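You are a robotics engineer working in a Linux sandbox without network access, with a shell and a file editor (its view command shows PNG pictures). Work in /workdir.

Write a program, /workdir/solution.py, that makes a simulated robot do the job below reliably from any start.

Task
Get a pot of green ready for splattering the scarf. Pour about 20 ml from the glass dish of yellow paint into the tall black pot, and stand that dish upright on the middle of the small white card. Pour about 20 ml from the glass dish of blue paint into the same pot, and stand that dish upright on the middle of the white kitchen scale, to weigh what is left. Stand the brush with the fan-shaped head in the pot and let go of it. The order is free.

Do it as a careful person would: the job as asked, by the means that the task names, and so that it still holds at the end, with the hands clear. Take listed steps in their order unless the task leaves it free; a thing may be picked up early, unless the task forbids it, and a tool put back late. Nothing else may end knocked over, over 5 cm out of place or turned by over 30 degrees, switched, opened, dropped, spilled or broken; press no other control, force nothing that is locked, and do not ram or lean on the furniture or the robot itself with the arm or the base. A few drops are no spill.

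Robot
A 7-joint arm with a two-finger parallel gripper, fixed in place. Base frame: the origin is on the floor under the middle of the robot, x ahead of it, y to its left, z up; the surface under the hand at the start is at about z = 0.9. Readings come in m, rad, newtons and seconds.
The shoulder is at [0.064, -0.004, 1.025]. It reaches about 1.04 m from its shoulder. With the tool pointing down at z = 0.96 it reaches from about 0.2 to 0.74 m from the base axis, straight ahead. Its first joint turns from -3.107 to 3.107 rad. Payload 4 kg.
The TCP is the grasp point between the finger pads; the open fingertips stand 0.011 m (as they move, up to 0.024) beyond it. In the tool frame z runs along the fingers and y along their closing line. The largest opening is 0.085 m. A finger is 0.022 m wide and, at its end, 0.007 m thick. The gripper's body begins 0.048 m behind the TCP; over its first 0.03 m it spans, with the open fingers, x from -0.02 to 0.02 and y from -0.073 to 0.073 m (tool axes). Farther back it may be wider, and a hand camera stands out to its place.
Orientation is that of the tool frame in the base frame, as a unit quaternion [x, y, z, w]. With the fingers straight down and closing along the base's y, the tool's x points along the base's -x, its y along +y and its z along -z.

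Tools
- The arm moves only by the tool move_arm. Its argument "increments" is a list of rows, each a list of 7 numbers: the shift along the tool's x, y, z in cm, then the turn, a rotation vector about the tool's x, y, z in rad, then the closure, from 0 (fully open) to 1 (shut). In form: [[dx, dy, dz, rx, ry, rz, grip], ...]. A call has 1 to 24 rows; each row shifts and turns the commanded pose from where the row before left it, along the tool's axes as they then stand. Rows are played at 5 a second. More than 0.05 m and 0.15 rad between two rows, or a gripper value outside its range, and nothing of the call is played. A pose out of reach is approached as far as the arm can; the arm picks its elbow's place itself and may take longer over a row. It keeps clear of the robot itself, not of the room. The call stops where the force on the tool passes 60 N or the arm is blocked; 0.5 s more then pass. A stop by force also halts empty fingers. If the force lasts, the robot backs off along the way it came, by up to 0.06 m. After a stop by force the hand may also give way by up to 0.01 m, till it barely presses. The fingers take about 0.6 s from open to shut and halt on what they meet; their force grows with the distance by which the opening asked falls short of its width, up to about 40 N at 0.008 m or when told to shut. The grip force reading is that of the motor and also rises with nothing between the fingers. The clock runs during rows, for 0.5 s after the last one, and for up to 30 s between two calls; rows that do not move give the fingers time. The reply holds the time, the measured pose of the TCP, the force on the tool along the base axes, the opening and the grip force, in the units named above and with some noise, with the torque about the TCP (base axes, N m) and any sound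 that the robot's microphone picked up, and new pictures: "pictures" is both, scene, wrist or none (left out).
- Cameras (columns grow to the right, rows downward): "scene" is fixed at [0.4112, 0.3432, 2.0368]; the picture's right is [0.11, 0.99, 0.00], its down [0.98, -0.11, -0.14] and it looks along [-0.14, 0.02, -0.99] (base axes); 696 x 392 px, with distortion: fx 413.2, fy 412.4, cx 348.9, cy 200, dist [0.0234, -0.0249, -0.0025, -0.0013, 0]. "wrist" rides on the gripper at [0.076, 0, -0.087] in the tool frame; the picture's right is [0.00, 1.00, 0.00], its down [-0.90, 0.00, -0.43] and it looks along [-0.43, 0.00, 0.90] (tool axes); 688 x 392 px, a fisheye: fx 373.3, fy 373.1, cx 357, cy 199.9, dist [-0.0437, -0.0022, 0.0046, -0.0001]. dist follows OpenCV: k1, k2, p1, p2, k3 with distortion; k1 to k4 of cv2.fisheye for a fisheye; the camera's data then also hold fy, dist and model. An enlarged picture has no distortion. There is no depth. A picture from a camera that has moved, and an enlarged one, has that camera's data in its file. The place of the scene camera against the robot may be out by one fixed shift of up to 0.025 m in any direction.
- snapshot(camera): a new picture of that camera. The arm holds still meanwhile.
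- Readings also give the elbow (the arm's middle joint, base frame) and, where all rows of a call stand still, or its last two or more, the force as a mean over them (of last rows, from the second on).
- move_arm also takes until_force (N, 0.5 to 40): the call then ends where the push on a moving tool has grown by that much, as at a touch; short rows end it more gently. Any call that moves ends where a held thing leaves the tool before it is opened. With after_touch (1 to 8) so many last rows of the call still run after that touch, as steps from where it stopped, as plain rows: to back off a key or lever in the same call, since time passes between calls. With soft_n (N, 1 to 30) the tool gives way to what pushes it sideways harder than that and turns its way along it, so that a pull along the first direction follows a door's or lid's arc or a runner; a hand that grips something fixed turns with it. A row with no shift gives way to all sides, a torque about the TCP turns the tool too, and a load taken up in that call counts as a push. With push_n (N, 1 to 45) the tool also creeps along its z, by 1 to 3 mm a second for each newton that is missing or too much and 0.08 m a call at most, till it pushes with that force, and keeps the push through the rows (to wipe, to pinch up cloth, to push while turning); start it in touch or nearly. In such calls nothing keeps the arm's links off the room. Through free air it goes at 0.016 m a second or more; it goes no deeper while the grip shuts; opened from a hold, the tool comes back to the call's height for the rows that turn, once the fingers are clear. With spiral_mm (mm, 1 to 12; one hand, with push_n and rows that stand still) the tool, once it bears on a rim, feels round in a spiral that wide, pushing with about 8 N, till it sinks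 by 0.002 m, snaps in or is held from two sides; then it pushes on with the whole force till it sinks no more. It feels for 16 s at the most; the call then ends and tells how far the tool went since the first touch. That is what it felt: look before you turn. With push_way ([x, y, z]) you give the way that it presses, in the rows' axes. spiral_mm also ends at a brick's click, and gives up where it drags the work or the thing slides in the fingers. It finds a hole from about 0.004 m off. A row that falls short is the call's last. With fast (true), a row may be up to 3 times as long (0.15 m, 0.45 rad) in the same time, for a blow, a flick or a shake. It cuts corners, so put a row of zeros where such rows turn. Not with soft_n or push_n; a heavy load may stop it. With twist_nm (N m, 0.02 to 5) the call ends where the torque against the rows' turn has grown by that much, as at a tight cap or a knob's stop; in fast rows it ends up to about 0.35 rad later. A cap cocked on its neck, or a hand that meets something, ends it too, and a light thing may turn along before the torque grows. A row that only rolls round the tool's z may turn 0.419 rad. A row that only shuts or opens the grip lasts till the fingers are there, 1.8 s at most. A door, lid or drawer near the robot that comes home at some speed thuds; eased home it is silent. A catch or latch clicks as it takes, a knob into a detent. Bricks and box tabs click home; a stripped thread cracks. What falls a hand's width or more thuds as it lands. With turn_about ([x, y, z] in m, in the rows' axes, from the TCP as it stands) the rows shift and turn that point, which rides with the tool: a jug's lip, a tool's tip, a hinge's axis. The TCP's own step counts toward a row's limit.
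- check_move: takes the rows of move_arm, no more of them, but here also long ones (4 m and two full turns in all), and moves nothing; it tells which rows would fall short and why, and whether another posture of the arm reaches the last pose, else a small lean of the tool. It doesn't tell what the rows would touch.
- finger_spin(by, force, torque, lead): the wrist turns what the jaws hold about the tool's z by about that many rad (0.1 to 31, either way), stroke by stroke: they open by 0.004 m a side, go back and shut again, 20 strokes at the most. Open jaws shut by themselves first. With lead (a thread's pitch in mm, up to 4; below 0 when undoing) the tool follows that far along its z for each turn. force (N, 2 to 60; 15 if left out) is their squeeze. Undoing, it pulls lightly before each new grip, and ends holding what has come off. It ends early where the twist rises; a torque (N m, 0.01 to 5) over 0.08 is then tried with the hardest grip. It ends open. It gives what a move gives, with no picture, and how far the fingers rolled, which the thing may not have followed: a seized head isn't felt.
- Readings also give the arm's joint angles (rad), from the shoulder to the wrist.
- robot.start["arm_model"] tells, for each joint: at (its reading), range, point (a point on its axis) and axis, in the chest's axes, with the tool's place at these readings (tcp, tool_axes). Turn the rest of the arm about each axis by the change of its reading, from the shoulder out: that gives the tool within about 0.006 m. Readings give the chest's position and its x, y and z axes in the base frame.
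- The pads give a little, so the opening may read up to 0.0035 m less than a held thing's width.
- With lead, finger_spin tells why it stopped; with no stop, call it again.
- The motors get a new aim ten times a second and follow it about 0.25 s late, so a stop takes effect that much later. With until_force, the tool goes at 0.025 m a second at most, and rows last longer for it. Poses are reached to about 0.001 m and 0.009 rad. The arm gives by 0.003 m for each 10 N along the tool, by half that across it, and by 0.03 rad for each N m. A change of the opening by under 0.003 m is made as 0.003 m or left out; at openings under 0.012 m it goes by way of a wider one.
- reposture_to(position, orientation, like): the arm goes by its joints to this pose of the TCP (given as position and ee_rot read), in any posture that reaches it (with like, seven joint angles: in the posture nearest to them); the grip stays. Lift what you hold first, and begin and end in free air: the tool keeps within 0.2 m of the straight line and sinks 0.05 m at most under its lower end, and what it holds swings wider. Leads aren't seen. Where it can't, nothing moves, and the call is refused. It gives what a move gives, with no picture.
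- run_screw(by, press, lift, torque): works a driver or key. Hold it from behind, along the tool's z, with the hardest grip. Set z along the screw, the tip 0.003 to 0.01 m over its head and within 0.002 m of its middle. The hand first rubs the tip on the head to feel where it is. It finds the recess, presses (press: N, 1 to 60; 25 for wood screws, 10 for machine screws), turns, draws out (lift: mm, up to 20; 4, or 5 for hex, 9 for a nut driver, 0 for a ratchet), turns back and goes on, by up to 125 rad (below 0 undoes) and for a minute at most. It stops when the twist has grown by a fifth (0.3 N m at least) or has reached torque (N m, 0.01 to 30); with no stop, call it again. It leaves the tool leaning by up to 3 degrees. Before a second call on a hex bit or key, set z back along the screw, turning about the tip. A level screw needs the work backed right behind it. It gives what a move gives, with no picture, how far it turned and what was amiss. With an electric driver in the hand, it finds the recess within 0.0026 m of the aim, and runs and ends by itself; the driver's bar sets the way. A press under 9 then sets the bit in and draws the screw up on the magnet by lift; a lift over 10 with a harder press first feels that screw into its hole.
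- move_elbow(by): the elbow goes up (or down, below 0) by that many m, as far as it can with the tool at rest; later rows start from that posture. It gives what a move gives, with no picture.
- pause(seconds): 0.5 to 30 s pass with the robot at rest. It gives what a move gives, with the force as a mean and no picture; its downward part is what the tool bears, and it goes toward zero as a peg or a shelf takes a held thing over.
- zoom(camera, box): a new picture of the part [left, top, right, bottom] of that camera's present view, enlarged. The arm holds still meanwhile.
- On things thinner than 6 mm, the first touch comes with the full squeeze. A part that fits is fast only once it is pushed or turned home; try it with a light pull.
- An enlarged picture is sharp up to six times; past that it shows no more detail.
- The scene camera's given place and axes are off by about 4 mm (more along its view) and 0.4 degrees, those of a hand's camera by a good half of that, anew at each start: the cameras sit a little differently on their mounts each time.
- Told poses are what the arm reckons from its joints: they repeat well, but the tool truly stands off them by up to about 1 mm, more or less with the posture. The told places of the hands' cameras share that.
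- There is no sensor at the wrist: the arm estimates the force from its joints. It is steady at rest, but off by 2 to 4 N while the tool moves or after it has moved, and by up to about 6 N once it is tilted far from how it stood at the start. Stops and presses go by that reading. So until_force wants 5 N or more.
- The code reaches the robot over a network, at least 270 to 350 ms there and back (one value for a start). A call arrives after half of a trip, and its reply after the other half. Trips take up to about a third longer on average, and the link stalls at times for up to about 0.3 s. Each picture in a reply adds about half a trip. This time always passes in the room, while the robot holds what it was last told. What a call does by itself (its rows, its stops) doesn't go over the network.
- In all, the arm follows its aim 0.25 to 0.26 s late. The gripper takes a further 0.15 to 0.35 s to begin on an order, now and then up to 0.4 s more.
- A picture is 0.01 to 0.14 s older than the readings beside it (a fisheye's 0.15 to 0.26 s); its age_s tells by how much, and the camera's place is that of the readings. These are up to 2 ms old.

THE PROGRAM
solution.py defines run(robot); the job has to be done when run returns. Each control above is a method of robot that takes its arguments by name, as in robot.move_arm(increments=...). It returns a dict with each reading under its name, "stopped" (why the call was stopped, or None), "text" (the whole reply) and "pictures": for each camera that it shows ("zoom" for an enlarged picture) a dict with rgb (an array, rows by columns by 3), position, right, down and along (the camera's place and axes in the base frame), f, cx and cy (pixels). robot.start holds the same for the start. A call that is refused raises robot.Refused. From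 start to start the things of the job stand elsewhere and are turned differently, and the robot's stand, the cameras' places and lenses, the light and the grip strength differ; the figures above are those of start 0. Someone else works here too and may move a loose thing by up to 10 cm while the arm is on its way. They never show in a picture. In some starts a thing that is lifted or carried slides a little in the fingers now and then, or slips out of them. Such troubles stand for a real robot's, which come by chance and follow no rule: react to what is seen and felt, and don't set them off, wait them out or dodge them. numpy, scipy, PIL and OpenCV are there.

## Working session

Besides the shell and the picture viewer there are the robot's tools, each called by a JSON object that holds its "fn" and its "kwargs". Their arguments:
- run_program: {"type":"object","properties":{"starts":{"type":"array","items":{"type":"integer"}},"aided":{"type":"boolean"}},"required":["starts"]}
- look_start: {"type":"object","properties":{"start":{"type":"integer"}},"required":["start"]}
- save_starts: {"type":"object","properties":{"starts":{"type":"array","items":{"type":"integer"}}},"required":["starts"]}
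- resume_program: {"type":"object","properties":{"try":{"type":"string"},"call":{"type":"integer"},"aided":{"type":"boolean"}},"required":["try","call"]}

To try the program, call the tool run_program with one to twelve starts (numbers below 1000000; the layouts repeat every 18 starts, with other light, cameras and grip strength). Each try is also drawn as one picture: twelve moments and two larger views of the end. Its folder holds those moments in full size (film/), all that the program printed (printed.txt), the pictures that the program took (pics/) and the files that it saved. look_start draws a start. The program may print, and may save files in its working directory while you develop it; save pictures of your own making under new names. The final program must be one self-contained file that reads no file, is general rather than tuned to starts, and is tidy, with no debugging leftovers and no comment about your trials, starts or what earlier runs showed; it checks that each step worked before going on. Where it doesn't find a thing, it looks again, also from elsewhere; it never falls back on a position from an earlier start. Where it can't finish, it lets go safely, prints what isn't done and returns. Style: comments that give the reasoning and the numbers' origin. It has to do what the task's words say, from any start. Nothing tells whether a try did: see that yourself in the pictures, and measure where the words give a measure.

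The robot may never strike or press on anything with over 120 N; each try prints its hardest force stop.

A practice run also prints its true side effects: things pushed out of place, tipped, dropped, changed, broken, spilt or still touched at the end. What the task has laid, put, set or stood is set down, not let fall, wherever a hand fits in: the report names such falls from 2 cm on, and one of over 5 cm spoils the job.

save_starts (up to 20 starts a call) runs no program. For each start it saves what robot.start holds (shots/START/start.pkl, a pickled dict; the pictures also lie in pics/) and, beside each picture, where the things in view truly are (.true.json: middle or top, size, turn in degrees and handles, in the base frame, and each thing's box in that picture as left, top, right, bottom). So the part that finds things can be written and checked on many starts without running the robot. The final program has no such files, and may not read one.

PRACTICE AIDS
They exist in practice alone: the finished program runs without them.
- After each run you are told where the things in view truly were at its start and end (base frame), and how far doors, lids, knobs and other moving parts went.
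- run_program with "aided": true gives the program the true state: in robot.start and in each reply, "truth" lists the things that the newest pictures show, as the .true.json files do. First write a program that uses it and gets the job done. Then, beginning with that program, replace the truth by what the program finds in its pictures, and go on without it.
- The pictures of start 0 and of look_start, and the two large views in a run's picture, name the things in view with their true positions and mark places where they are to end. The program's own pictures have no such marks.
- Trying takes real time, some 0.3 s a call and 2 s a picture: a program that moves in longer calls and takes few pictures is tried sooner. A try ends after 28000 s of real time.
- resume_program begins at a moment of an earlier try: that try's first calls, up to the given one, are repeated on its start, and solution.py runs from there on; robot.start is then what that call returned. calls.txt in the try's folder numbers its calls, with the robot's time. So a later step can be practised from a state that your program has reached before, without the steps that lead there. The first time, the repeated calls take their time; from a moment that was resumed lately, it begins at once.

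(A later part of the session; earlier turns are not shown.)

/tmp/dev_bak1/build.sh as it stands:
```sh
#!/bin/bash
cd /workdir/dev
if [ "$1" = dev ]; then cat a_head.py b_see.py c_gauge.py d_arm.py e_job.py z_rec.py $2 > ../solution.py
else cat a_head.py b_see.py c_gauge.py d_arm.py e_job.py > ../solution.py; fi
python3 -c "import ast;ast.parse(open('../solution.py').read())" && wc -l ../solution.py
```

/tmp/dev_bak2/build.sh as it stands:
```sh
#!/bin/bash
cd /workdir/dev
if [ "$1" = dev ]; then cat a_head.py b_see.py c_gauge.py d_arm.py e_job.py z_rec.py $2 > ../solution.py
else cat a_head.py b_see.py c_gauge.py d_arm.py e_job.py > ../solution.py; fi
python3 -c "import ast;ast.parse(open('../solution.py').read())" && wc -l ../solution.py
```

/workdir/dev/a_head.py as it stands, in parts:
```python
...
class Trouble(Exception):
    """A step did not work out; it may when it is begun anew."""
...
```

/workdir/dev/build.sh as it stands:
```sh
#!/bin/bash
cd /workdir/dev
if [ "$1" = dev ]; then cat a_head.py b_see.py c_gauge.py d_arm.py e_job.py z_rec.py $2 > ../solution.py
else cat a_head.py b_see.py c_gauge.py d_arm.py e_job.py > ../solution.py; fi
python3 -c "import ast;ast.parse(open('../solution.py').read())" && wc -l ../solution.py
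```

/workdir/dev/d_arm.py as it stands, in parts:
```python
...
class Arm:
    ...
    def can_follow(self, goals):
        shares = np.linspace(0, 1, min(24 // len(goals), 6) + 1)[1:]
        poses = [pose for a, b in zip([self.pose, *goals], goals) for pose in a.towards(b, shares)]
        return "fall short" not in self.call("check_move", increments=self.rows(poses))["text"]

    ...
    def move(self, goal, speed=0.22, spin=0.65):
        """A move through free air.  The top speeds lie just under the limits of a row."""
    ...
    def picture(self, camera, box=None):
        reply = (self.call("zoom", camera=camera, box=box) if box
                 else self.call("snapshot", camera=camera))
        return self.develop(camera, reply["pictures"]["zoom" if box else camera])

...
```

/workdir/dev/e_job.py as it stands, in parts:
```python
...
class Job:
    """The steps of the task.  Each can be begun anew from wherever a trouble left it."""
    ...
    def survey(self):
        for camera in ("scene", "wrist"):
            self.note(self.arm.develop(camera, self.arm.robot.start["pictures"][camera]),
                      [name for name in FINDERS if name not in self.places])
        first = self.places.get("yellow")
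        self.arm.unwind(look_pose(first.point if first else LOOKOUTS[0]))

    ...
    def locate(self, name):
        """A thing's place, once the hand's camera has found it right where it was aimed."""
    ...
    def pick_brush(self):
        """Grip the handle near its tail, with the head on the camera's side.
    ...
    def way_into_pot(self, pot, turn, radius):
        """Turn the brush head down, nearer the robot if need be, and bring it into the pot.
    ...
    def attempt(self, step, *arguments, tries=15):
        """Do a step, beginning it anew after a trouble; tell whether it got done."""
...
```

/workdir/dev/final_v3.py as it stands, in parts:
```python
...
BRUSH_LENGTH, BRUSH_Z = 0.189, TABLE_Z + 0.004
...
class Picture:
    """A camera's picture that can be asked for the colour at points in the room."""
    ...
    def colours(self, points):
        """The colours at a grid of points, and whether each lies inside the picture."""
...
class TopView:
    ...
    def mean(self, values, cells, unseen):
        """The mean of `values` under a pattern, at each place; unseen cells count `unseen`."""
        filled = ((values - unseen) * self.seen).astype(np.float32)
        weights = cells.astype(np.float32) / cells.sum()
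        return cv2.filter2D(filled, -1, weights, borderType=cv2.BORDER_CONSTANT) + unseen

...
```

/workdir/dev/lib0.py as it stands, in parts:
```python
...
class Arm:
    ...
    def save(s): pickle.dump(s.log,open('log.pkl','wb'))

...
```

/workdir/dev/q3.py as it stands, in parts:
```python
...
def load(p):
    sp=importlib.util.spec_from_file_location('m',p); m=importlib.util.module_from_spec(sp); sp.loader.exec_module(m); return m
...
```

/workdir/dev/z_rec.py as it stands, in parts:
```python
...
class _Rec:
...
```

View /workdir/m.png

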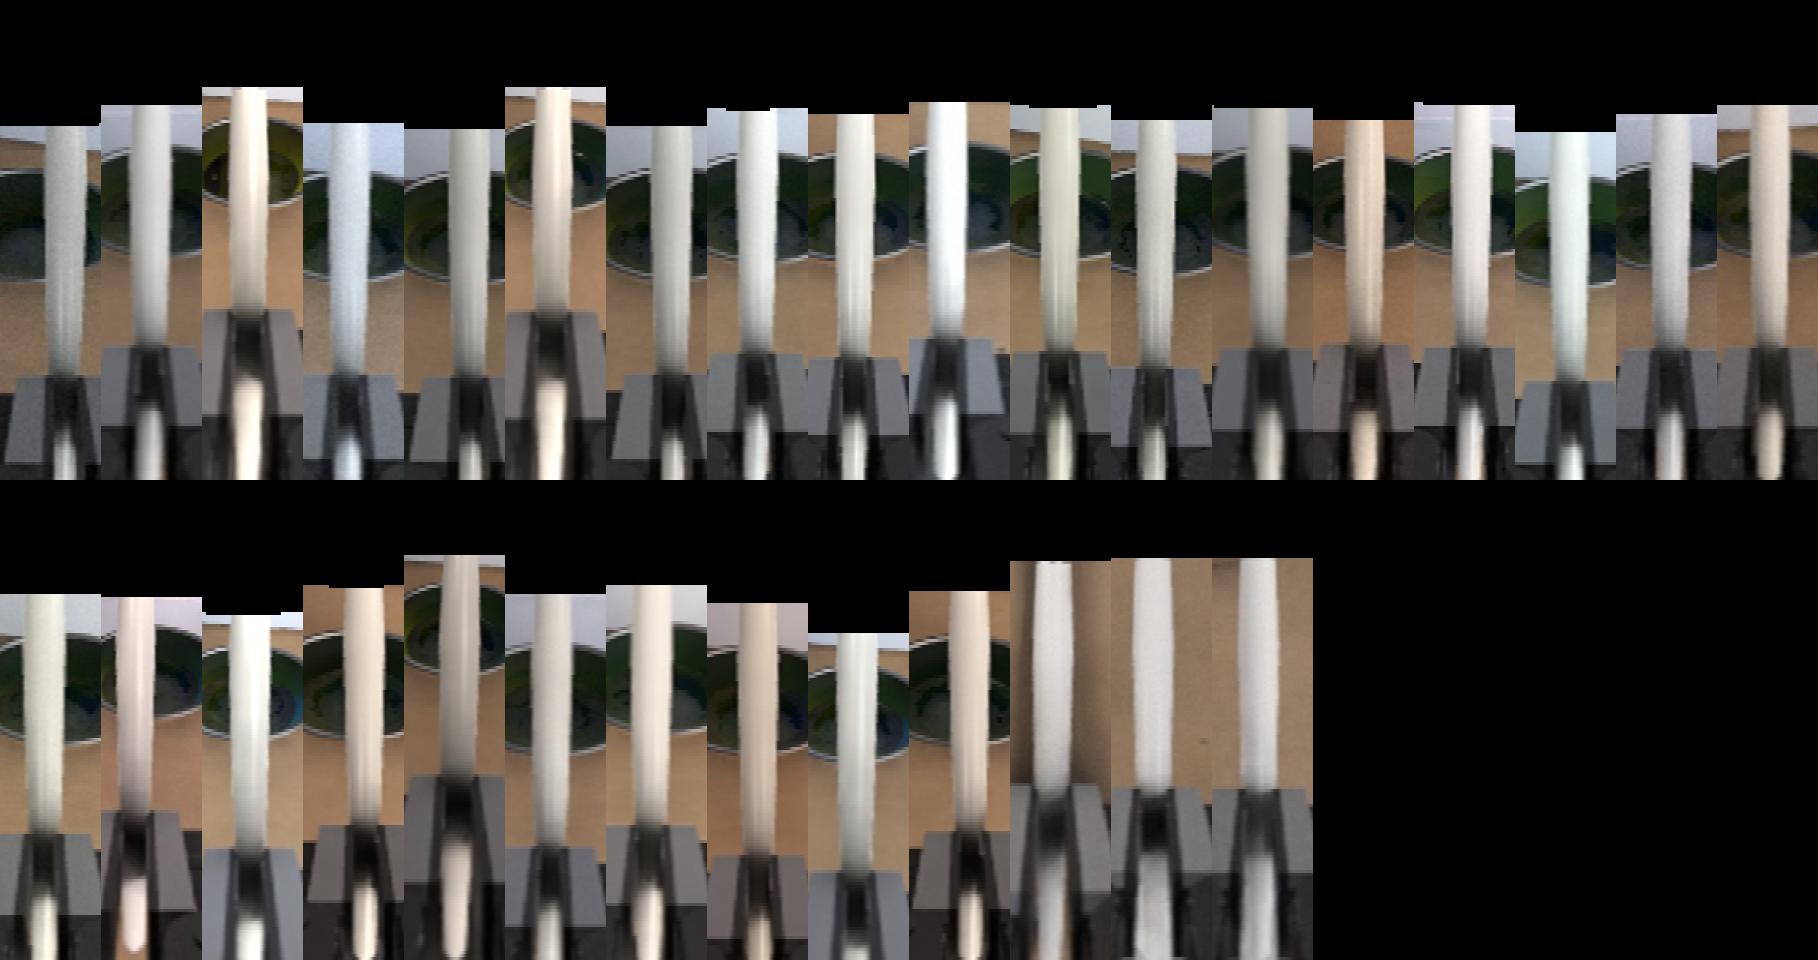

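```bash
cd /workdir; cat > dev/q22.py <<'E'
import sys,pickle,numpy as np
sys.dont_write_bytecode=True
exec(open('/workdir/dev/final_v3.py').read())
D=pickle.load(open('/workdir/dev/q20.pkl','rb'))
TIPS=np.array([0,0,0.023])
prof=[]
for o in D:
    if not (o['lean']>-0.5): continue
    pic=Picture(o['pic'],o['rd'],True)
    a=o['g']['lean']+(np.radians(15) if o['run'][:3] in('041','040','039') else 0)
    d=np.array([np.cos(a),0,np.sin(a)])
    s=np.arange(0.0,0.16,0.001); y=np.arange(-0.010,0.0101,0.0001)
    c=o['centre']*[1,0,1]
    P=c+(s-BRUSH_LENGTH/2)[:,None,None]*d+y[None,:,None]*np.array([0,1,0])
    rgb,ins=pic.colours(pic.tcp+P@pic.axes.T)
    g=ndimage.gaussian_filter(rgb[...,2],(2,2),order=(0,1))
    w=(y[g.argmin(1)]-y[g.argmax(1)])*1000
    w[~ins.all(1)]=np.nan
    w[w<5]=np.nan
    prof.append(w)
    print(o['run'].ljust(13),np.round(w[50:150:8],1))
prof=np.array(prof)
for k in range(45,140,5): print(k,np.nanmedian(prof[:,k]).round(2),np.nanstd(prof[:,k]).round(2),np.isfinite(prof[:,k]).sum())
E
python3 dev/q22.py 2>/dev/null
```

```text
006_start0    [nan 7.4 7.7 7.7 8.  8.2 8.4 8.3 nan nan nan nan nan]
007_start1    [nan 7.  7.2 7.8 7.8 8.2 8.4 8.6 6.2 nan nan nan nan]
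007_start2    [nan 7.  7.1 7.5 7.4 7.8 7.9 7.9 7.6 7.2 nan nan nan]
007_start3    [7.1 7.3 7.3 7.8 8.2 8.1 8.3 5.7 nan nan nan nan nan]
007_start4    [7.1 7.4 7.3 7.8 8.1 8.  8.3 6.6 nan nan nan nan nan]
008_start2    [nan 7.2 7.  7.5 7.5 7.8 8.  7.9 7.5 7.1 nan nan nan]
008_start4    [7.  7.3 7.3 7.7 8.1 8.  8.3 6.7 nan nan nan nan nan]
008_start5    [6.9 7.  7.3 7.3 7.7 7.9 8.4 8.3 nan nan nan nan nan]
008_start6    [6.8 6.8 6.8 7.6 7.6 7.7 7.9 7.8 7.6 nan nan nan nan]
008_start7    [nan 7.1 7.4 7.4 7.6 8.2 8.2 8.2 8.  7.6 nan nan nan]
008_start8    [nan nan 7.3 7.5 7.7 8.  8.  8.3 7.7 nan nan nan nan]
009_start10   [6.3 7.  7.2 7.3 7.5 7.8 8.2 8.1 nan nan nan nan nan]
009_start11   [nan 7.4 7.3 7.6 8.1 8.4 8.5 8.7 6.4 nan nan nan nan]
009_start12   [nan 7.  7.3 7.4 7.8 7.8 8.2 8.1 7.7 nan nan nan nan]
009_start9    [nan nan 7.3 7.3 7.6 7.9 8.1 8.2 6.3 nan nan nan nan]
012_start13   [6.9 6.9 7.4 7.7 7.8 8.  8.  nan nan nan nan nan nan]
012_start14   [nan 7.3 7.1 7.5 8.  8.  8.2 8.5 nan nan nan nan nan]
012_start15   [6.6 7.1 7.3 7.3 7.8 8.2 8.1 8.  7.8 5.5 nan nan nan]
012_start16   [nan nan 7.3 7.7 8.  8.1 8.4 8.7 nan nan nan nan nan]
012_start17   [nan 6.9 6.9 7.1 7.3 7.5 7.8 7.9 nan nan nan nan nan]
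034_start398  [6.9 7.3 7.4 7.7 7.8 8.2 8.2 8.1 nan nan nan nan nan]
034_start438  [7.  6.8 6.9 7.6 7.6 7.7 8.3 8.2 8.  7.4 nan nan nan]
036_start200  [nan nan 5.8 7.5 7.6 7.6 8.  8.3 7.9 7.5 7.1 nan nan]
036_start202  [nan nan 7.4 7.6 7.8 8.  8.3 6.3 nan nan nan nan nan]
036_start209  [7.1 7.  7.5 7.6 7.9 8.2 8.2 8.2 6.2 nan nan nan nan]
036_start322  [6.9 7.2 7.2 7.5 8.  7.9 8.2 6.5 nan nan nan nan nan]
036_start398  [7.2 7.4 7.5 7.9 8.1 8.1 8.3 5.5 nan nan nan nan nan]
036_start438  [6.9 6.9 7.  7.6 7.6 7.7 8.3 8.3 8.  7.4 nan nan nan]
042_start502  [5.7 6.5 7.1 7.4 7.5 7.7 8.  7.9 7.7 7.3 7.1 nan nan]
041_start502  [nan 6.3 7.2 7.2 7.7 7.8 8.  8.1 7.7 7.5 7.2 nan nan]
040_start502  [nan nan 7.3 7.3 7.6 7.8 8.  8.1 7.7 7.4 7.2 nan nan]
45 6.4 0.47 11
50 6.9 0.37 15
55 7.0 0.22 20
60 7.2 0.19 27
65 7.3 0.18 29
70 7.3 0.17 31
75 7.6 0.2 31
80 7.7 0.22 31
85 7.9 0.23 31
90 8.0 0.21 31
95 8.1 0.19 31
100 8.3 0.2 31
105 8.2 0.82 30
110 7.9 0.56 23
115 7.65 0.61 16
120 7.5 0.56 11
125 7.4 0.16 7
130 7.15 0.05 4
135 nan nan 0
```

```bash
cd /workdir; python3 -c "
from PIL import Image; print(Image.open('runs/042_start502/pics/141_zoom.png').size)"; cat dev/z_x7.py; cat > dev/z_x8.py <<'E'

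def _b(robot):
    job = Job(robot); job.survey(); arm = job.arm
    def shot():
        arm.picture("wrist", [297, 0, 417, 160]); arm.picture("wrist")
    def step():
        if not arm.load: job.pick_brush()
        pot = job.locate("pot"); shot()
        ways = (job.way_into_pot(pot, turn, radius) for radius in (0.46, 0.38)
                for turn in np.radians([-120, 120, -90, 90, -150, 150]))
        way = next((way for way in ways if arm.can_follow(way)), None)
        if way is None: raise Trouble('reach')
        flat, upright, above, inside, bottom = way
        arm.move(flat); arm.move(upright); arm.move(above); shot()
        arm.move(inside, speed=0.08); shot()
    job.attempt(step, tries=4)
def run(robot):
    r = _Rec(robot)
    try: _b(r)
    finally: pickle.dump(r.log, open('log.pkl', 'wb'))
E
dev/build.sh dev z_x8.py
```

```text
(688, 688)

def _run(robot):
    job = Job(robot)
    job.survey()
    sc = job.places["scale"]
    def tries():
        for name, aim in (("pot", sc.point + 0.29 * heading(sc.yaw) - 0.06 * heading(sc.yaw + np.pi / 2)),
                          ("card", sc.point + 0.17 * heading(sc.yaw) - 0.15 * heading(sc.yaw + np.pi / 2)),
                          ("scale", sc.point + 0.2 * heading(sc.yaw) - 0.2 * heading(sc.yaw + np.pi / 2))):
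            aim = at_height(aim, POT_TOP if name == "pot" else TABLE_Z)
            for turn in (0, 0, 0.5, -0.5):
                p = job.arm.go_and_look(look_pose(aim, turn))
                if name == "pot":
                    view = TopView(p, POT_TOP, reach=0.9)
                    view.allowed &= np.linalg.norm(view.points - aim, axis=-1) < 0.1
                    radius = np.hypot(*view.offsets(0.055))
                    dark = ramp(view.bright[..., ::2].mean(-1), 0.55, 0.35)
                    s, pt = view.peak(view.contrast(dark, radius < 0.036, np.abs(radius - 0.046) < 0.005))
                else:
                    view = TopView(p, CARD_TOP if name == "card" else SCALE_TOP)
                    view.allowed &= np.linalg.norm(view.points - aim, axis=-1) < 0.12
                    f = find_white_rectangle(view, MARKS[name][0], -2); s, pt = f.score, f.point
                print(job.arm.load, name, turn, '%.2f' % s, pt.round(3), 'off %.3f' % apart(pt, aim))
                aim = pt
    tries()
    job.attempt(job.pick_dish, "yellow")
    tries()
    job.put_back()
1246 ../solution.py
```

{"fn": "run_program", "kwargs": {"starts": [300,301,302,303,304,305,306,307,308,309,310,311], "aided": true}}

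```text
start 300: the program ran to its end; ended at 74 s after 30 calls; force stops 0; side effects: fan brush is still touched; picture: runs/044_start300/film.png
truly, at the start (base frame, m): yellow paint dish middle [0.621, -0.104, 0.918], turned -4.0 degrees; brush pot middle [0.549, -0.01, 0.962], turned -86.0 degrees; blank gift card middle [0.586, -0.432, 0.9], turned -19.0 degrees; blue paint dish middle [0.56, 0.133, 0.918], turned -174.0 degrees; kitchen scale pan top [0.548, 0.32, 0.918], turned -90.0 degrees; fan brush middle [0.463, -0.154, 0.904], turned 158.0 degrees; kitchen scale tare button middle [0.444, 0.265, 0.919], slid to -0.0 (shut 0.0, open 0.002); kitchen scale middle [0.53, 0.32, 0.909], turned -90.0 degrees
truly, at the end (base frame, m): yellow paint dish middle [0.621, -0.104, 0.918], turned -4.0 degrees; brush pot middle [0.549, -0.01, 0.962], turned -86.0 degrees; blank gift card middle [0.586, -0.432, 0.9], turned -19.0 degrees; blue paint dish middle [0.56, 0.133, 0.918], turned -174.0 degrees; kitchen scale pan top [0.548, 0.32, 0.918], turned -90.0 degrees; fan brush middle [0.554, 0.001, 1.046], turned -122.0 degrees; kitchen scale tare button middle [0.444, 0.265, 0.919], slid to -0.0 (shut 0.0, open 0.002); kitchen scale middle [0.53, 0.32, 0.909], turned -90.0 degrees
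truly, parts that move: kitchen scale tare button slides from 0 (shut) to 2 (open) mm: -0 at the start, -0 to -0 on the way, -0 at the end

start 301: the program ran to its end; ended at 70 s after 30 calls; force stops 0; side effects: fan brush is still touched; picture: runs/044_start301/film.png
truly, at the start (base frame, m): yellow paint dish middle [0.542, 0.364, 0.918], turned -128.0 degrees; brush pot middle [0.427, 0.44, 0.962], turned -119.0 degrees; blank gift card middle [0.749, 0.092, 0.9], turned 32.0 degrees; blue paint dish middle [0.353, 0.528, 0.918], turned 116.0 degrees; kitchen scale pan top [0.161, 0.614, 0.918], turned -45.0 degrees; fan brush middle [0.364, 0.257, 0.904], turned 167.0 degrees
truly, at the end (base frame, m): yellow paint dish middle [0.542, 0.364, 0.918], turned -128.0 degrees; brush pot middle [0.427, 0.44, 0.962], turned -119.0 degrees; blank gift card middle [0.749, 0.092, 0.9], turned 32.0 degrees; blue paint dish middle [0.353, 0.528, 0.918], turned 116.0 degrees; kitchen scale pan top [0.161, 0.614, 0.918], turned -45.0 degrees; fan brush middle [0.427, 0.451, 1.052], turned -69.0 degrees; kitchen scale tare button middle [0.126, 0.501, 0.919], slid to -0.0 (shut 0.0, open 0.002); kitchen scale middle [0.148, 0.601, 0.909], turned -45.0 degrees
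truly, parts that move: kitchen scale tare button slides from 0 (shut) to 2 (open) mm: -0 at the start, -0 to -0 on the way, -0 at the end

start 302: the program ran to its end; ended at 72 s after 30 calls; force stops 0; side effects: fan brush is still touched; picture: runs/044_start302/film.png
truly, at the start (base frame, m): yellow paint dish middle [0.554, 0.316, 0.918], turned 179.0 degrees; brush pot middle [0.471, 0.41, 0.962], turned -14.0 degrees; blank gift card middle [0.661, 0.205, 0.9], turned 157.0 degrees; blue paint dish middle [0.288, 0.483, 0.918], turned 53.0 degrees; kitchen scale pan top [0.161, 0.614, 0.918], turned -45.0 degrees; fan brush middle [0.478, 0.141, 0.904], turned 163.0 degrees
truly, at the end (base frame, m): yellow paint dish middle [0.554, 0.316, 0.918], turned 179.0 degrees; brush pot middle [0.471, 0.41, 0.962], turned -14.0 degrees; blank gift card middle [0.661, 0.205, 0.9], turned 157.0 degrees; blue paint dish middle [0.288, 0.483, 0.918], turned 53.0 degrees; kitchen scale pan top [0.161, 0.614, 0.918], turned -45.0 degrees; fan brush middle [0.472, 0.419, 1.046], turned -75.0 degrees; kitchen scale tare button middle [0.126, 0.501, 0.919], slid to -0.0 (shut 0.0, open 0.002); kitchen scale middle [0.148, 0.601, 0.909], turned -45.0 degrees
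truly, parts that move: kitchen scale tare button slides from 0 (shut) to 2 (open) mm: -0 at the start, -0 to -0 on the way, -0 at the end

start 303: the program ran to its end; ended at 62 s after 28 calls; force stops 0; side effects: fan brush is still touched; picture: runs/044_start303/film.png
truly, at the start (base frame, m): yellow paint dish middle [0.559, 0.228, 0.918], turned -56.0 degrees; brush pot middle [0.484, 0.343, 0.962], turned -67.0 degrees; blank gift card middle [0.656, 0.143, 0.9], turned -61.0 degrees; blue paint dish middle [0.307, 0.473, 0.918], turned -173.0 degrees; kitchen scale pan top [0.196, 0.578, 0.918], turned -45.0 degrees; fan brush middle [0.379, 0.267, 0.904], turned -21.0 degrees
truly, at the end (base frame, m): yellow paint dish middle [0.559, 0.228, 0.918], turned -56.0 degrees; brush pot middle [0.484, 0.343, 0.962], turned -67.0 degrees; blank gift card middle [0.656, 0.143, 0.9], turned -61.0 degrees; blue paint dish middle [0.307, 0.473, 0.918], turned -173.0 degrees; kitchen scale pan top [0.196, 0.578, 0.918], turned -45.0 degrees; fan brush middle [0.484, 0.352, 1.049], turned -80.0 degrees; kitchen scale tare button middle [0.162, 0.466, 0.919], slid to -0.0 (shut 0.0, open 0.002); kitchen scale middle [0.184, 0.566, 0.909], turned -45.0 degrees
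truly, parts that move: kitchen scale tare button slides from 0 (shut) to 2 (open) mm: -0 at the start, -0 to -0 on the way, -0 at the end

start 304: the program ran to its end; ended at 70 s after 29 calls; force stops 0; side effects: fan brush is still touched; picture: runs/044_start304/film.png
truly, at the start (base frame, m): yellow paint dish middle [0.543, 0.309, 0.918], turned 15.0 degrees; brush pot middle [0.421, 0.445, 0.962], turned -53.0 degrees; blank gift card middle [0.586, 0.09, 0.9], turned -2.0 degrees; blue paint dish middle [0.346, 0.54, 0.918], turned 148.0 degrees; kitchen scale pan top [0.161, 0.614, 0.918], turned -45.0 degrees; fan brush middle [0.294, 0.369, 0.904], turned -61.0 degrees
truly, at the end (base frame, m): yellow paint dish middle [0.543, 0.309, 0.918], turned 15.0 degrees; brush pot middle [0.421, 0.445, 0.962], turned -53.0 degrees; blank gift card middle [0.586, 0.09, 0.9], turned -2.0 degrees; blue paint dish middle [0.346, 0.54, 0.918], turned 148.0 degrees; kitchen scale pan top [0.161, 0.614, 0.918], turned -45.0 degrees; fan brush middle [0.419, 0.453, 1.05], turned -68.0 degrees; kitchen scale tare button middle [0.126, 0.501, 0.919], slid to -0.0 (shut 0.0, open 0.002); kitchen scale middle [0.148, 0.601, 0.909], turned -45.0 degrees; black paint dish middle [0.379, 0.84, 0.918], turned 75.0 degrees
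truly, parts that move: kitchen scale tare button slides from 0 (shut) to 2 (open) mm: -0 at the start, -0 to -0 on the way, -0 at the end

start 305: the program ran to its end; ended at 143 s after 65 calls; force stops 0; side effects: fan brush is still touched; picture: runs/044_start305/film.png
truly, at the start (base frame, m): yellow paint dish middle [0.511, 0.288, 0.918], turned 52.0 degrees; brush pot middle [0.4, 0.413, 0.962], turned -61.0 degrees; blank gift card middle [0.598, 0.097, 0.9], turned -126.0 degrees; blue paint dish middle [0.294, 0.535, 0.918], turned -170.0 degrees; kitchen scale pan top [0.126, 0.578, 0.918], turned -45.0 degrees; fan brush middle [0.268, 0.308, 0.904], turned -74.0 degrees; kitchen scale tare button middle [0.091, 0.466, 0.919], slid to -0.0 (shut 0.0, open 0.002)
truly, at the end (base frame, m): yellow paint dish middle [0.511, 0.288, 0.918], turned 52.0 degrees; brush pot middle [0.4, 0.413, 0.962], turned -61.0 degrees; blank gift card middle [0.598, 0.097, 0.9], turned -126.0 degrees; blue paint dish middle [0.294, 0.535, 0.918], turned -170.0 degrees; kitchen scale pan top [0.126, 0.578, 0.918], turned -45.0 degrees; fan brush middle [0.396, 0.423, 1.049], turned -68.0 degrees; kitchen scale tare button middle [0.091, 0.466, 0.919], slid to -0.0 (shut 0.0, open 0.002); kitchen scale middle [0.113, 0.566, 0.909], turned -45.0 degrees; black paint dish middle [0.344, 0.804, 0.918], turned 75.0 degrees
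truly, parts that move: kitchen scale tare button slides from 0 (shut) to 2 (open) mm: -0 at the start, -0 to -0 on the way, -0 at the end
Trouble: the brush has slipped out of the fingers.
Trouble: brush seems to have been moved.

start 306: the program ran to its end; ended at 67 s after 29 calls; force stops 0; side effects: fan brush is still touched; picture: runs/044_start306/film.png
truly, at the start (base frame, m): yellow paint dish middle [0.492, 0.355, 0.918], turned -130.0 degrees; brush pot middle [0.321, 0.43, 0.962], turned 74.0 degrees; blank gift card middle [0.552, 0.095, 0.9], turned -148.0 degrees; blue paint dish middle [0.266, 0.525, 0.918], turned 41.0 degrees; kitchen scale pan top [0.09, 0.614, 0.918], turned -45.0 degrees; fan brush middle [0.325, 0.243, 0.904], turned -59.0 degrees
truly, at the end (base frame, m): yellow paint dish middle [0.492, 0.355, 0.918], turned -130.0 degrees; brush pot middle [0.321, 0.43, 0.962], turned 74.0 degrees; blank gift card middle [0.552, 0.095, 0.9], turned -148.0 degrees; blue paint dish middle [0.266, 0.525, 0.918], turned 41.0 degrees; kitchen scale pan top [0.09, 0.614, 0.918], turned -45.0 degrees; fan brush middle [0.318, 0.436, 1.039], turned -63.0 degrees; kitchen scale tare button middle [0.056, 0.501, 0.919], slid to -0.0 (shut 0.0, open 0.002); kitchen scale middle [0.078, 0.601, 0.909], turned -45.0 degrees
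truly, parts that move: kitchen scale tare button slides from 0 (shut) to 2 (open) mm: -0 at the start, -0 to -0 on the way, -0 at the end

start 307: the program ran to its end; ended at 66 s after 28 calls; force stops 0; side effects: fan brush is still touched; picture: runs/044_start307/film.png
truly, at the start (base frame, m): yellow paint dish middle [0.555, 0.278, 0.918], turned -167.0 degrees; brush pot middle [0.463, 0.363, 0.962], turned 138.0 degrees; blank gift card middle [0.641, -0.053, 0.9], turned 149.0 degrees; blue paint dish middle [0.314, 0.429, 0.918], turned 154.0 degrees; kitchen scale pan top [0.161, 0.543, 0.918], turned -45.0 degrees; fan brush middle [0.281, 0.328, 0.904], turned 127.0 degrees
truly, at the end (base frame, m): yellow paint dish middle [0.555, 0.278, 0.918], turned -167.0 degrees; brush pot middle [0.463, 0.363, 0.962], turned 138.0 degrees; blank gift card middle [0.641, -0.053, 0.9], turned 149.0 degrees; blue paint dish middle [0.314, 0.429, 0.918], turned 154.0 degrees; kitchen scale pan top [0.161, 0.543, 0.918], turned -45.0 degrees; fan brush middle [0.461, 0.375, 1.051], turned -78.0 degrees; kitchen scale tare button middle [0.126, 0.431, 0.919], slid to -0.0 (shut 0.0, open 0.002); kitchen scale middle [0.148, 0.53, 0.909], turned -45.0 degrees
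truly, parts that move: kitchen scale tare button slides from 0 (shut) to 2 (open) mm: -0 at the start, -0 to -0 on the way, -0 at the end

start 308: the program ran to its end; ended at 68 s after 30 calls; force stops 0; side effects: fan brush is still touched; picture: runs/044_start308/film.png
truly, at the start (base frame, m): yellow paint dish middle [0.472, 0.321, 0.918], turned -87.0 degrees; brush pot middle [0.365, 0.386, 0.962], turned 132.0 degrees; blank gift card middle [0.487, 0.067, 0.9], turned -63.0 degrees; blue paint dish middle [0.3, 0.503, 0.918], turned 158.0 degrees; kitchen scale pan top [0.126, 0.578, 0.918], turned -45.0 degrees; fan brush middle [0.299, 0.274, 0.904], turned -65.0 degrees; kitchen scale tare button middle [0.091, 0.466, 0.919], slid to -0.0 (shut 0.0, open 0.002)
truly, at the end (base frame, m): yellow paint dish middle [0.472, 0.321, 0.918], turned -87.0 degrees; brush pot middle [0.365, 0.386, 0.962], turned 132.0 degrees; blank gift card middle [0.487, 0.067, 0.9], turned -63.0 degrees; blue paint dish middle [0.3, 0.503, 0.918], turned 158.0 degrees; kitchen scale pan top [0.126, 0.578, 0.918], turned -45.0 degrees; fan brush middle [0.359, 0.393, 1.045], turned -69.0 degrees; kitchen scale tare button middle [0.091, 0.466, 0.919], slid to -0.0 (shut 0.0, open 0.002); kitchen scale middle [0.113, 0.566, 0.909], turned -45.0 degrees
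truly, parts that move: kitchen scale tare button slides from 0 (shut) to 2 (open) mm: -0 at the start, -0 to -0 on the way, -0 at the end

start 309: the program ran to its end; ended at 64 s after 28 calls; force stops 0; side effects: fan brush is still touched; picture: runs/044_start309/film.png
truly, at the start (base frame, m): yellow paint dish middle [0.468, 0.296, 0.918], turned 55.0 degrees; brush pot middle [0.382, 0.413, 0.962], turned -163.0 degrees; blank gift card middle [0.588, 0.062, 0.9], turned -173.0 degrees; blue paint dish middle [0.237, 0.532, 0.918], turned 152.0 degrees; kitchen scale pan top [0.091, 0.614, 0.918], turned -45.0 degrees; fan brush middle [0.371, 0.23, 0.904], turned 138.0 degrees; kitchen scale tare button middle [0.056, 0.501, 0.919], slid to -0.0 (shut 0.0, open 0.002); kitchen scale middle [0.078, 0.601, 0.909], turned -45.0 degrees
truly, at the end (base frame, m): yellow paint dish middle [0.468, 0.296, 0.918], turned 55.0 degrees; brush pot middle [0.382, 0.413, 0.962], turned -163.0 degrees; blank gift card middle [0.588, 0.062, 0.9], turned -173.0 degrees; blue paint dish middle [0.237, 0.532, 0.918], turned 152.0 degrees; kitchen scale pan top [0.091, 0.614, 0.918], turned -45.0 degrees; fan brush middle [0.381, 0.42, 1.046], turned -67.0 degrees; kitchen scale tare button middle [0.056, 0.501, 0.919], slid to -0.0 (shut 0.0, open 0.002); kitchen scale middle [0.078, 0.601, 0.909], turned -45.0 degrees
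truly, parts that move: kitchen scale tare button slides from 0 (shut) to 2 (open) mm: -0 at the start, -0 to -0 on the way, -0 at the end

start 310: the program ran to its end; ended at 65 s after 28 calls; force stops 0; side effects: fan brush is still touched; picture: runs/044_start310/film.png
truly, at the start (base frame, m): yellow paint dish middle [0.576, -0.085, 0.918], turned 83.0 degrees; brush pot middle [0.57, 0.035, 0.962], turned -22.0 degrees; blank gift card middle [0.503, -0.264, 0.9], turned 139.0 degrees; blue paint dish middle [0.583, 0.182, 0.918], turned 175.0 degrees; kitchen scale pan top [0.498, 0.37, 0.918], turned -90.0 degrees; fan brush middle [0.405, 0.047, 0.904], turned 100.0 degrees
truly, at the end (base frame, m): yellow paint dish middle [0.576, -0.085, 0.918], turned 83.0 degrees; brush pot middle [0.57, 0.035, 0.962], turned -22.0 degrees; blank gift card middle [0.503, -0.264, 0.9], turned 139.0 degrees; blue paint dish middle [0.583, 0.182, 0.918], turned 175.0 degrees; kitchen scale pan top [0.498, 0.37, 0.918], turned -90.0 degrees; fan brush middle [0.575, 0.044, 1.048], turned -117.0 degrees; kitchen scale tare button middle [0.394, 0.315, 0.919], slid to -0.0 (shut 0.0, open 0.002); kitchen scale middle [0.48, 0.37, 0.909], turned -90.0 degrees
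truly, parts that move: kitchen scale tare button slides from 0 (shut) to 2 (open) mm: -0 at the start, -0 to -0 on the way, -0 at the end

start 311: the program ran to its end; ended at 63 s after 28 calls; force stops 0; side effects: fan brush is still touched; picture: runs/044_start311/film.png
truly, at the start (base frame, m): yellow paint dish middle [0.536, 0.219, 0.918], turned 144.0 degrees; brush pot middle [0.394, 0.34, 0.962], turned 89.0 degrees; blank gift card middle [0.56, -0.013, 0.9], turned 178.0 degrees; blue paint dish middle [0.258, 0.425, 0.918], turned 82.0 degrees; kitchen scale pan top [0.126, 0.508, 0.918], turned -45.0 degrees; fan brush middle [0.39, 0.15, 0.904], turned -28.0 degrees
truly, at the end (base frame, m): yellow paint dish middle [0.536, 0.219, 0.918], turned 144.0 degrees; brush pot middle [0.394, 0.34, 0.962], turned 89.0 degrees; blank gift card middle [0.56, -0.013, 0.9], turned 178.0 degrees; blue paint dish middle [0.258, 0.425, 0.918], turned 82.0 degrees; kitchen scale pan top [0.126, 0.508, 0.918], turned -45.0 degrees; fan brush middle [0.391, 0.347, 1.047], turned -75.0 degrees; kitchen scale tare button middle [0.091, 0.395, 0.919], slid to -0.0 (shut 0.0, open 0.002); kitchen scale middle [0.113, 0.495, 0.909], turned -45.0 degrees; black paint dish middle [0.344, 0.734, 0.918], turned 75.0 degrees
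truly, parts that move: kitchen scale tare button slides from 0 (shut) to 2 (open) mm: -0 at the start, -0 to -0 on the way, -0 at the end
```

```bash
cd /workdir; cp dev/final_v3.py solution.py; python3 dev/q20.py > /dev/null; cat > dev/q23.py <<'E'
import sys,glob,pickle,numpy as np
sys.dont_write_bytecode=True
exec(open('/workdir/dev/final_v3.py').read())
from PIL import Image
out=[];ims=[]
for f in sorted(glob.glob('/workdir/runs/044*/log.pkl')):
    log=pickle.load(open(f,'rb')); rd=log[0]['rep']; held=False; lastT=None; row=[]
    for e in log:
        r=e['rep']
        if e['name'] in ('move_arm','pause','reposture_to'): rd=r
        A=Rotation.from_quat(rd['ee_rot']).as_matrix(); tcp=np.array(rd['position']); lean=np.arctan2(A[2,0],-A[2,2])
        h=0.002<rd['opening']<0.012
        if h and not held and lastT is not None: g=dict(lean=lean,centre=(np.array(lastT['centre'])-tcp)@A)
        held=h
        T=[t for t in r.get('truth') or [] if t['name']=='fan brush']
        if T: lastT=T[0]
        if h and e['name']=='zoom':
            out.append(dict(run=f.split('/')[-2],pic=r['pictures']['zoom'],rd={k:rd[k] for k in('position','ee_rot','elbow','opening')},g=g,T=lastT,lean=lean,centre=(np.array(lastT['centre'])-tcp)@A))
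            row.append(cv2.resize(np.asarray(r['pictures']['zoom']['rgb']),(150,300),interpolation=cv2.INTER_AREA))
    ims.append(np.vstack(row[-3:]))
print(out[0]['pic']['rgb'].shape,out[0]['pic']['f'])
pickle.dump(out,open('/workdir/dev/q23.pkl','wb'))
Image.fromarray(np.hstack(ims)).save('/workdir/m.png')
for o in out: print(o['run'],'grasp %.0f'%np.degrees(o['g']['lean']),(o['g']['centre']*1000).round(),'lean %.0f'%np.degrees(o['lean']),(o['centre']*1000).round(),o['T']['tilt'])
E
python3 dev/q23.py
```

```text
(688, 688, 3) 1367.6
044_start300 grasp 0 [63.  1. 21.] lean 20 [63.  1. 22.] 19
044_start300 grasp 0 [63.  1. 21.] lean -78 [63.  1. 20.] 79
044_start300 grasp 0 [63.  1. 21.] lean -78 [63.  0. 21.] 78
044_start301 grasp 12 [58.  1. 35.] lean 20 [58. -1. 35.] 7
044_start301 grasp 12 [58.  1. 35.] lean -66 [57.  1. 35.] 79
044_start301 grasp 12 [58.  1. 35.] lean -66 [57.  1. 35.] 79
044_start302 grasp 12 [62.  0. 36.] lean 20 [62.  1. 36.] 7
044_start302 grasp 12 [62.  0. 36.] lean -66 [63. -1. 35.] 79
044_start302 grasp 12 [62.  0. 36.] lean -66 [62. -1. 35.] 78
044_start303 grasp 12 [59. -0. 36.] lean 20 [59. -2. 36.] 8
044_start303 grasp 12 [59. -0. 36.] lean -66 [59.  1. 37.] 79
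044_start303 grasp 12 [59. -0. 36.] lean -66 [59.  1. 37.] 78
044_start304 grasp 12 [60. -1. 36.] lean 20 [60.  0. 36.] 7
044_start304 grasp 12 [60. -1. 36.] lean -66 [60. -0. 36.] 78
044_start304 grasp 12 [60. -1. 36.] lean -66 [59. -0. 36.] 78
044_start305 grasp 12 [72. -0. 39.] lean 20 [72.  1. 39.] 7
044_start305 grasp 12 [72. -0. 39.] lean -66 [73.  0. 38.] 79
044_start305 grasp 12 [72. -0. 39.] lean -66 [72. -0. 39.] 79
044_start306 grasp -0 [63. -1. 21.] lean 20 [64. -0. 21.] 20
044_start306 grasp -0 [63. -1. 21.] lean -78 [67.  0. 22.] 80
044_start306 grasp -0 [63. -1. 21.] lean -78 [72. -0. 22.] 79
044_start307 grasp 12 [59. -0. 36.] lean 20 [59. -0. 36.] 7
044_start307 grasp 12 [59. -0. 36.] lean -66 [59.  0. 36.] 79
044_start307 grasp 12 [59. -0. 36.] lean -66 [59.  0. 37.] 78
044_start308 grasp -12 [51. -1. 12.] lean 20 [51. -1. 11.] 31
044_start308 grasp -12 [51. -1. 12.] lean -90 [52.  1. 12.] 78
044_start308 grasp -12 [51. -1. 12.] lean -90 [51.  0. 12.] 78
044_start309 grasp 12 [76. -0. 39.] lean 20 [77. -0. 39.] 7
044_start309 grasp 12 [76. -0. 39.] lean -66 [76.  0. 39.] 79
044_start309 grasp 12 [76. -0. 39.] lean -66 [75.  0. 39.] 78
044_start310 grasp 12 [61. -1. 36.] lean 20 [61. -0. 36.] 7
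044_start310 grasp 12 [61. -1. 36.] lean -67 [62.  0. 37.] 79
044_start310 grasp 12 [61. -1. 36.] lean -66 [61.  1. 37.] 78
044_start311 grasp 12 [61. -1. 37.] lean 20 [61.  0. 37.] 7
044_start311 grasp 12 [61. -1. 37.] lean -66 [61. -0. 36.] 78
044_start311 grasp 12 [61. -1. 37.] lean -66 [62.  0. 36.] 79
```

View /workdir/m.png

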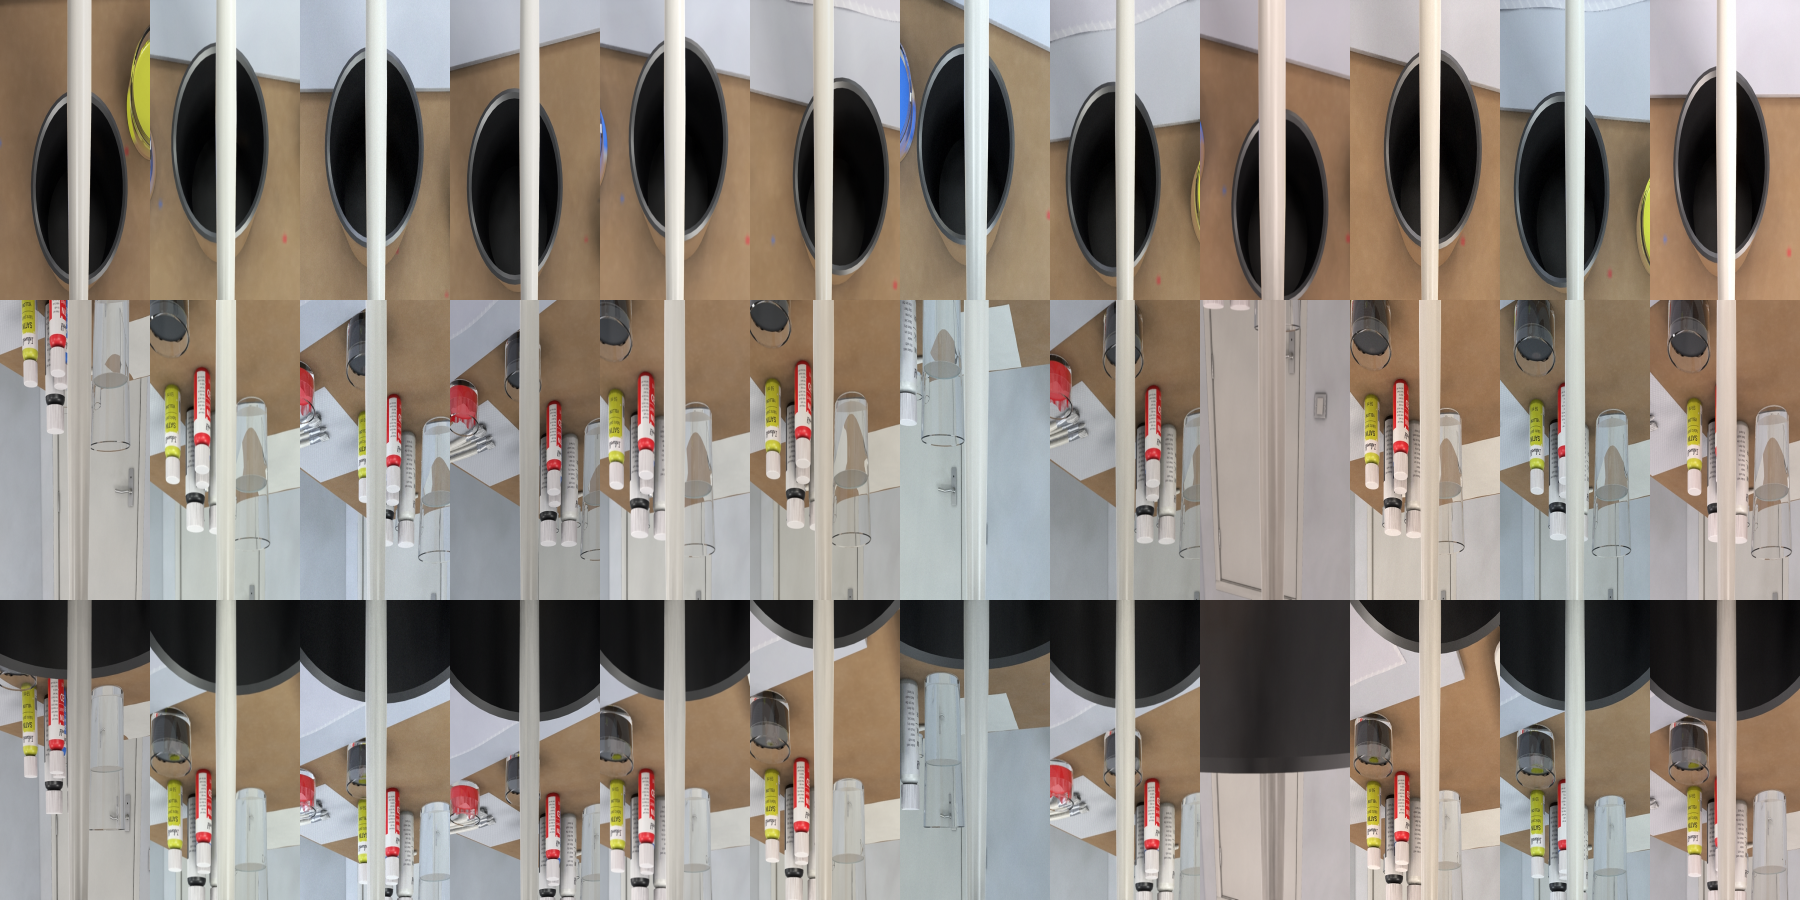

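```bash
cd /workdir; cat > dev/q24.py <<'E'
import sys,pickle,numpy as np,time
sys.dont_write_bytecode=True
exec(open('/workdir/dev/final_v3.py').read())
TIPS=np.array([0,0,0.023])
HANDLE=([0.050,0.100,0.130],[0.0067,0.0081,0.0071])
def handle_pitch(picture, from_tail, full=False):
    along, across = np.arange(0.03, 0.09, 0.0005), np.linspace(-1.2, 1.2, 241)
    sideways = np.outer(np.interp(from_tail + along, *HANDLE), across)[..., None] * picture.axes[:, 1]
    fits = {}
    for pitch in np.radians(np.arange(-25, 51)):
        middle = picture.tcp + (TIPS + np.outer(along, [np.cos(pitch), 0, np.sin(pitch)])) @ picture.axes.T
        rgb, inside = picture.colours(middle[:, None] + sideways)
        edges = np.abs(ndimage.gaussian_filter1d(rgb, 1.5, axis=1, order=1)).sum(-1)
        edges = np.tanh(edges / K)
        both = (edges[:, :-100] * edges[:, 100:])[inside.all(1)]
        if len(both) < 10: continue
        fits[pitch] = ndimage.uniform_filter1d(both, 15, axis=0).max(1).mean()
    p = max(fits, key=fits.get)
    return p, fits[p]
for K in (10,30):
  for name in ('q23','q20'):
    D=pickle.load(open('/workdir/dev/%s.pkl'%name,'rb')); E=[]
    for o in D:
        if name=='q20' and (o['run'][:3]=='044' or (o['lean']<-.5 and o['run'][:3]!='039')): continue
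        pic=Picture(o['pic'],o['rd'],True)
        c=o['centre']-TIPS; true=np.arctan2(c[2],c[0])
        ft=BRUSH_LENGTH/2-np.linalg.norm((o['g']['centre']-TIPS)[[0,2]])
        ft=min((0.022,0.035,0.048),key=lambda v:abs(v-ft))
        t=time.time(); p,s=handle_pitch(pic,ft)
        E.append('%s l%3.0f true %3.0f err %5.1f s %.2f'%(o['run'][-3:],np.degrees(o['lean']),np.degrees(true),np.degrees(p-true),s))
    print(K,name,time.time()-t)
    for i in range(0,len(E),3): print(' | '.join(E[i:i+3]))
E
python3 dev/q24.py
```

```text
10 q23 0.12349200248718262
300 l 20 true  -1 err  -0.7 s 0.99 | 300 l-78 true  -2 err  -0.7 s 0.74 | 300 l-78 true  -2 err   1.9 s 0.75
301 l 20 true  12 err   0.4 s 0.99 | 301 l-66 true  12 err  -1.9 s 0.77 | 301 l-66 true  12 err  -1.1 s 0.91
302 l 20 true  12 err  -4.0 s 0.99 | 302 l-66 true  11 err  -2.8 s 0.80 | 302 l-66 true  11 err  -2.6 s 0.92
303 l 20 true  12 err   0.5 s 0.99 | 303 l-66 true  13 err   0.9 s 0.94 | 303 l-66 true  14 err   2.4 s 0.90
304 l 20 true  12 err  -3.1 s 0.98 | 304 l-66 true  12 err  -4.3 s 0.68 | 304 l-66 true  12 err  -3.3 s 0.77
305 l 20 true  12 err   1.6 s 0.94 | 305 l-66 true  12 err   1.5 s 0.90 | 305 l-66 true  13 err   2.2 s 0.87
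306 l 20 true  -2 err  -2.3 s 0.99 | 306 l-78 true  -1 err  -1.3 s 0.84 | 306 l-78 true  -1 err   2.0 s 0.68
307 l 20 true  13 err   3.5 s 0.99 | 307 l-66 true  13 err   4.3 s 0.90 | 307 l-66 true  13 err   4.7 s 0.91
308 l 20 true -13 err  -2.7 s 0.96 | 308 l-90 true -12 err -12.9 s 0.69 | 308 l-90 true -12 err -13.1 s 0.51
309 l 20 true  11 err  -1.5 s 0.98 | 309 l-66 true  12 err  -0.5 s 0.75 | 309 l-66 true  12 err  -2.3 s 0.81
310 l 20 true  12 err   1.1 s 0.99 | 310 l-67 true  12 err   3.5 s 0.67 | 310 l-66 true  13 err   3.4 s 0.82
311 l 20 true  13 err  -0.1 s 0.98 | 311 l-66 true  12 err   1.8 s 0.79 | 311 l-66 true  12 err   1.7 s 0.88
10 q20 0.14501237869262695
rt0 l 20 true  12 err  -6.3 s 0.88 | rt1 l 20 true  13 err  -3.7 s 0.75 | rt2 l 20 true -13 err   1.5 s 0.90
rt3 l 20 true  13 err  -5.7 s 0.76 | rt4 l 20 true  13 err  -5.3 s 0.85 | rt2 l 20 true -12 err   1.2 s 0.90
rt4 l 20 true  13 err  -6.0 s 0.86 | rt5 l 20 true  13 err  -1.8 s 0.87 | rt6 l 20 true  12 err  -0.3 s 0.97
rt7 l 20 true  12 err  -4.5 s 0.94 | rt8 l 20 true  12 err  -1.3 s 0.86 | t10 l 20 true  13 err  -0.9 s 0.86
t11 l 20 true  13 err  -6.2 s 0.74 | t12 l 19 true  -2 err   0.0 s 0.93 | rt9 l 20 true  13 err   1.6 s 0.84
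t13 l 20 true  13 err   8.2 s 0.79 | t14 l 20 true  10 err  -2.8 s 0.80 | t15 l 20 true  12 err   0.8 s 0.87
t16 l 20 true  11 err  -4.2 s 0.77 | t17 l 20 true -12 err   1.8 s 0.81 | 398 l 20 true -11 err  -3.6 s 0.92
438 l 20 true  12 err  -2.2 s 0.89 | 200 l 20 true -11 err   1.0 s 0.84 | 202 l 20 true  14 err   2.4 s 0.76
209 l 20 true  11 err  -1.5 s 0.74 | 322 l 20 true  13 err  -0.6 s 0.85 | 398 l 20 true -11 err  -3.0 s 0.89
438 l 20 true  13 err  -2.9 s 0.89 | 502 l-12 true -11 err  -1.5 s 0.99 | 502 l-12 true   3 err  -0.8 s 0.94
502 l  4 true   3 err  -2.7 s 0.84 | 502 l-90 true   2 err   8.5 s 0.33
30 q23 0.12659668922424316
300 l 20 true  -1 err  -0.7 s 0.89 | 300 l-78 true  -2 err  -0.7 s 0.35 | 300 l-78 true  -2 err  -0.1 s 0.38
301 l 20 true  12 err   0.4 s 0.86 | 301 l-66 true  12 err  -2.9 s 0.45 | 301 l-66 true  12 err  -2.1 s 0.68
302 l 20 true  12 err  -4.0 s 0.85 | 302 l-66 true  11 err  -3.8 s 0.53 | 302 l-66 true  11 err  -2.6 s 0.69
303 l 20 true  12 err   0.5 s 0.88 | 303 l-66 true  13 err  -0.1 s 0.67 | 303 l-66 true  14 err  -0.6 s 0.69
304 l 20 true  12 err  -3.1 s 0.87 | 304 l-66 true  12 err  -5.3 s 0.41 | 304 l-66 true  12 err  -4.3 s 0.58
305 l 20 true  12 err   2.6 s 0.76 | 305 l-66 true  12 err   1.5 s 0.57 | 305 l-66 true  13 err   1.2 s 0.59
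306 l 20 true  -2 err  -2.3 s 0.90 | 306 l-78 true  -1 err -14.3 s 0.32 | 306 l-78 true  -1 err  -5.0 s 0.31
307 l 20 true  13 err   3.5 s 0.83 | 307 l-66 true  13 err   3.3 s 0.59 | 307 l-66 true  13 err   2.7 s 0.70
308 l 20 true -13 err  -3.7 s 0.83 | 308 l-90 true -12 err -12.9 s 0.22 | 308 l-90 true -12 err -13.1 s 0.22
309 l 20 true  11 err  -0.5 s 0.85 | 309 l-66 true  12 err  -2.5 s 0.44 | 309 l-66 true  12 err  -3.3 s 0.54
310 l 20 true  12 err   2.1 s 0.79 | 310 l-67 true  12 err   1.5 s 0.37 | 310 l-66 true  13 err   2.4 s 0.62
311 l 20 true  13 err   0.9 s 0.84 | 311 l-66 true  12 err  -1.2 s 0.52 | 311 l-66 true  12 err   0.7 s 0.71
30 q20 0.1412055492401123
rt0 l 20 true  12 err  -6.3 s 0.51 | rt1 l 20 true  13 err  -6.7 s 0.39 | rt2 l 20 true -13 err   1.5 s 0.55
rt3 l 20 true  13 err  -4.7 s 0.45 | rt4 l 20 true  13 err  -4.3 s 0.48 | rt2 l 20 true -12 err   1.2 s 0.53
rt4 l 20 true  13 err  -5.0 s 0.50 | rt5 l 20 true  13 err  -1.8 s 0.51 | rt6 l 20 true  12 err  -0.3 s 0.69
rt7 l 20 true  12 err  -3.5 s 0.58 | rt8 l 20 true  12 err  -1.3 s 0.57 | t10 l 20 true  13 err  -0.9 s 0.53
t11 l 20 true  13 err  -8.2 s 0.37 | t12 l 19 true  -2 err  -1.0 s 0.57 | rt9 l 20 true  13 err  -1.4 s 0.56
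t13 l 20 true  13 err   0.2 s 0.48 | t14 l 20 true  10 err  -2.8 s 0.49 | t15 l 20 true  12 err  -3.2 s 0.47
t16 l 20 true  11 err  -6.2 s 0.48 | t17 l 20 true -12 err   2.8 s 0.48 | 398 l 20 true -11 err  -2.6 s 0.59
438 l 20 true  12 err  -2.2 s 0.55 | 200 l 20 true -11 err  -1.0 s 0.44 | 202 l 20 true  14 err  -3.6 s 0.40
209 l 20 true  11 err  -5.5 s 0.45 | 322 l 20 true  13 err  -1.6 s 0.48 | 398 l 20 true -11 err  -2.0 s 0.53
438 l 20 true  13 err  -2.9 s 0.53 | 502 l-12 true -11 err  -1.5 s 0.61 | 502 l-12 true   3 err  -1.8 s 0.37
502 l  4 true   3 err  -2.7 s 0.28 | 502 l-90 true   2 err   8.5 s 0.05
```

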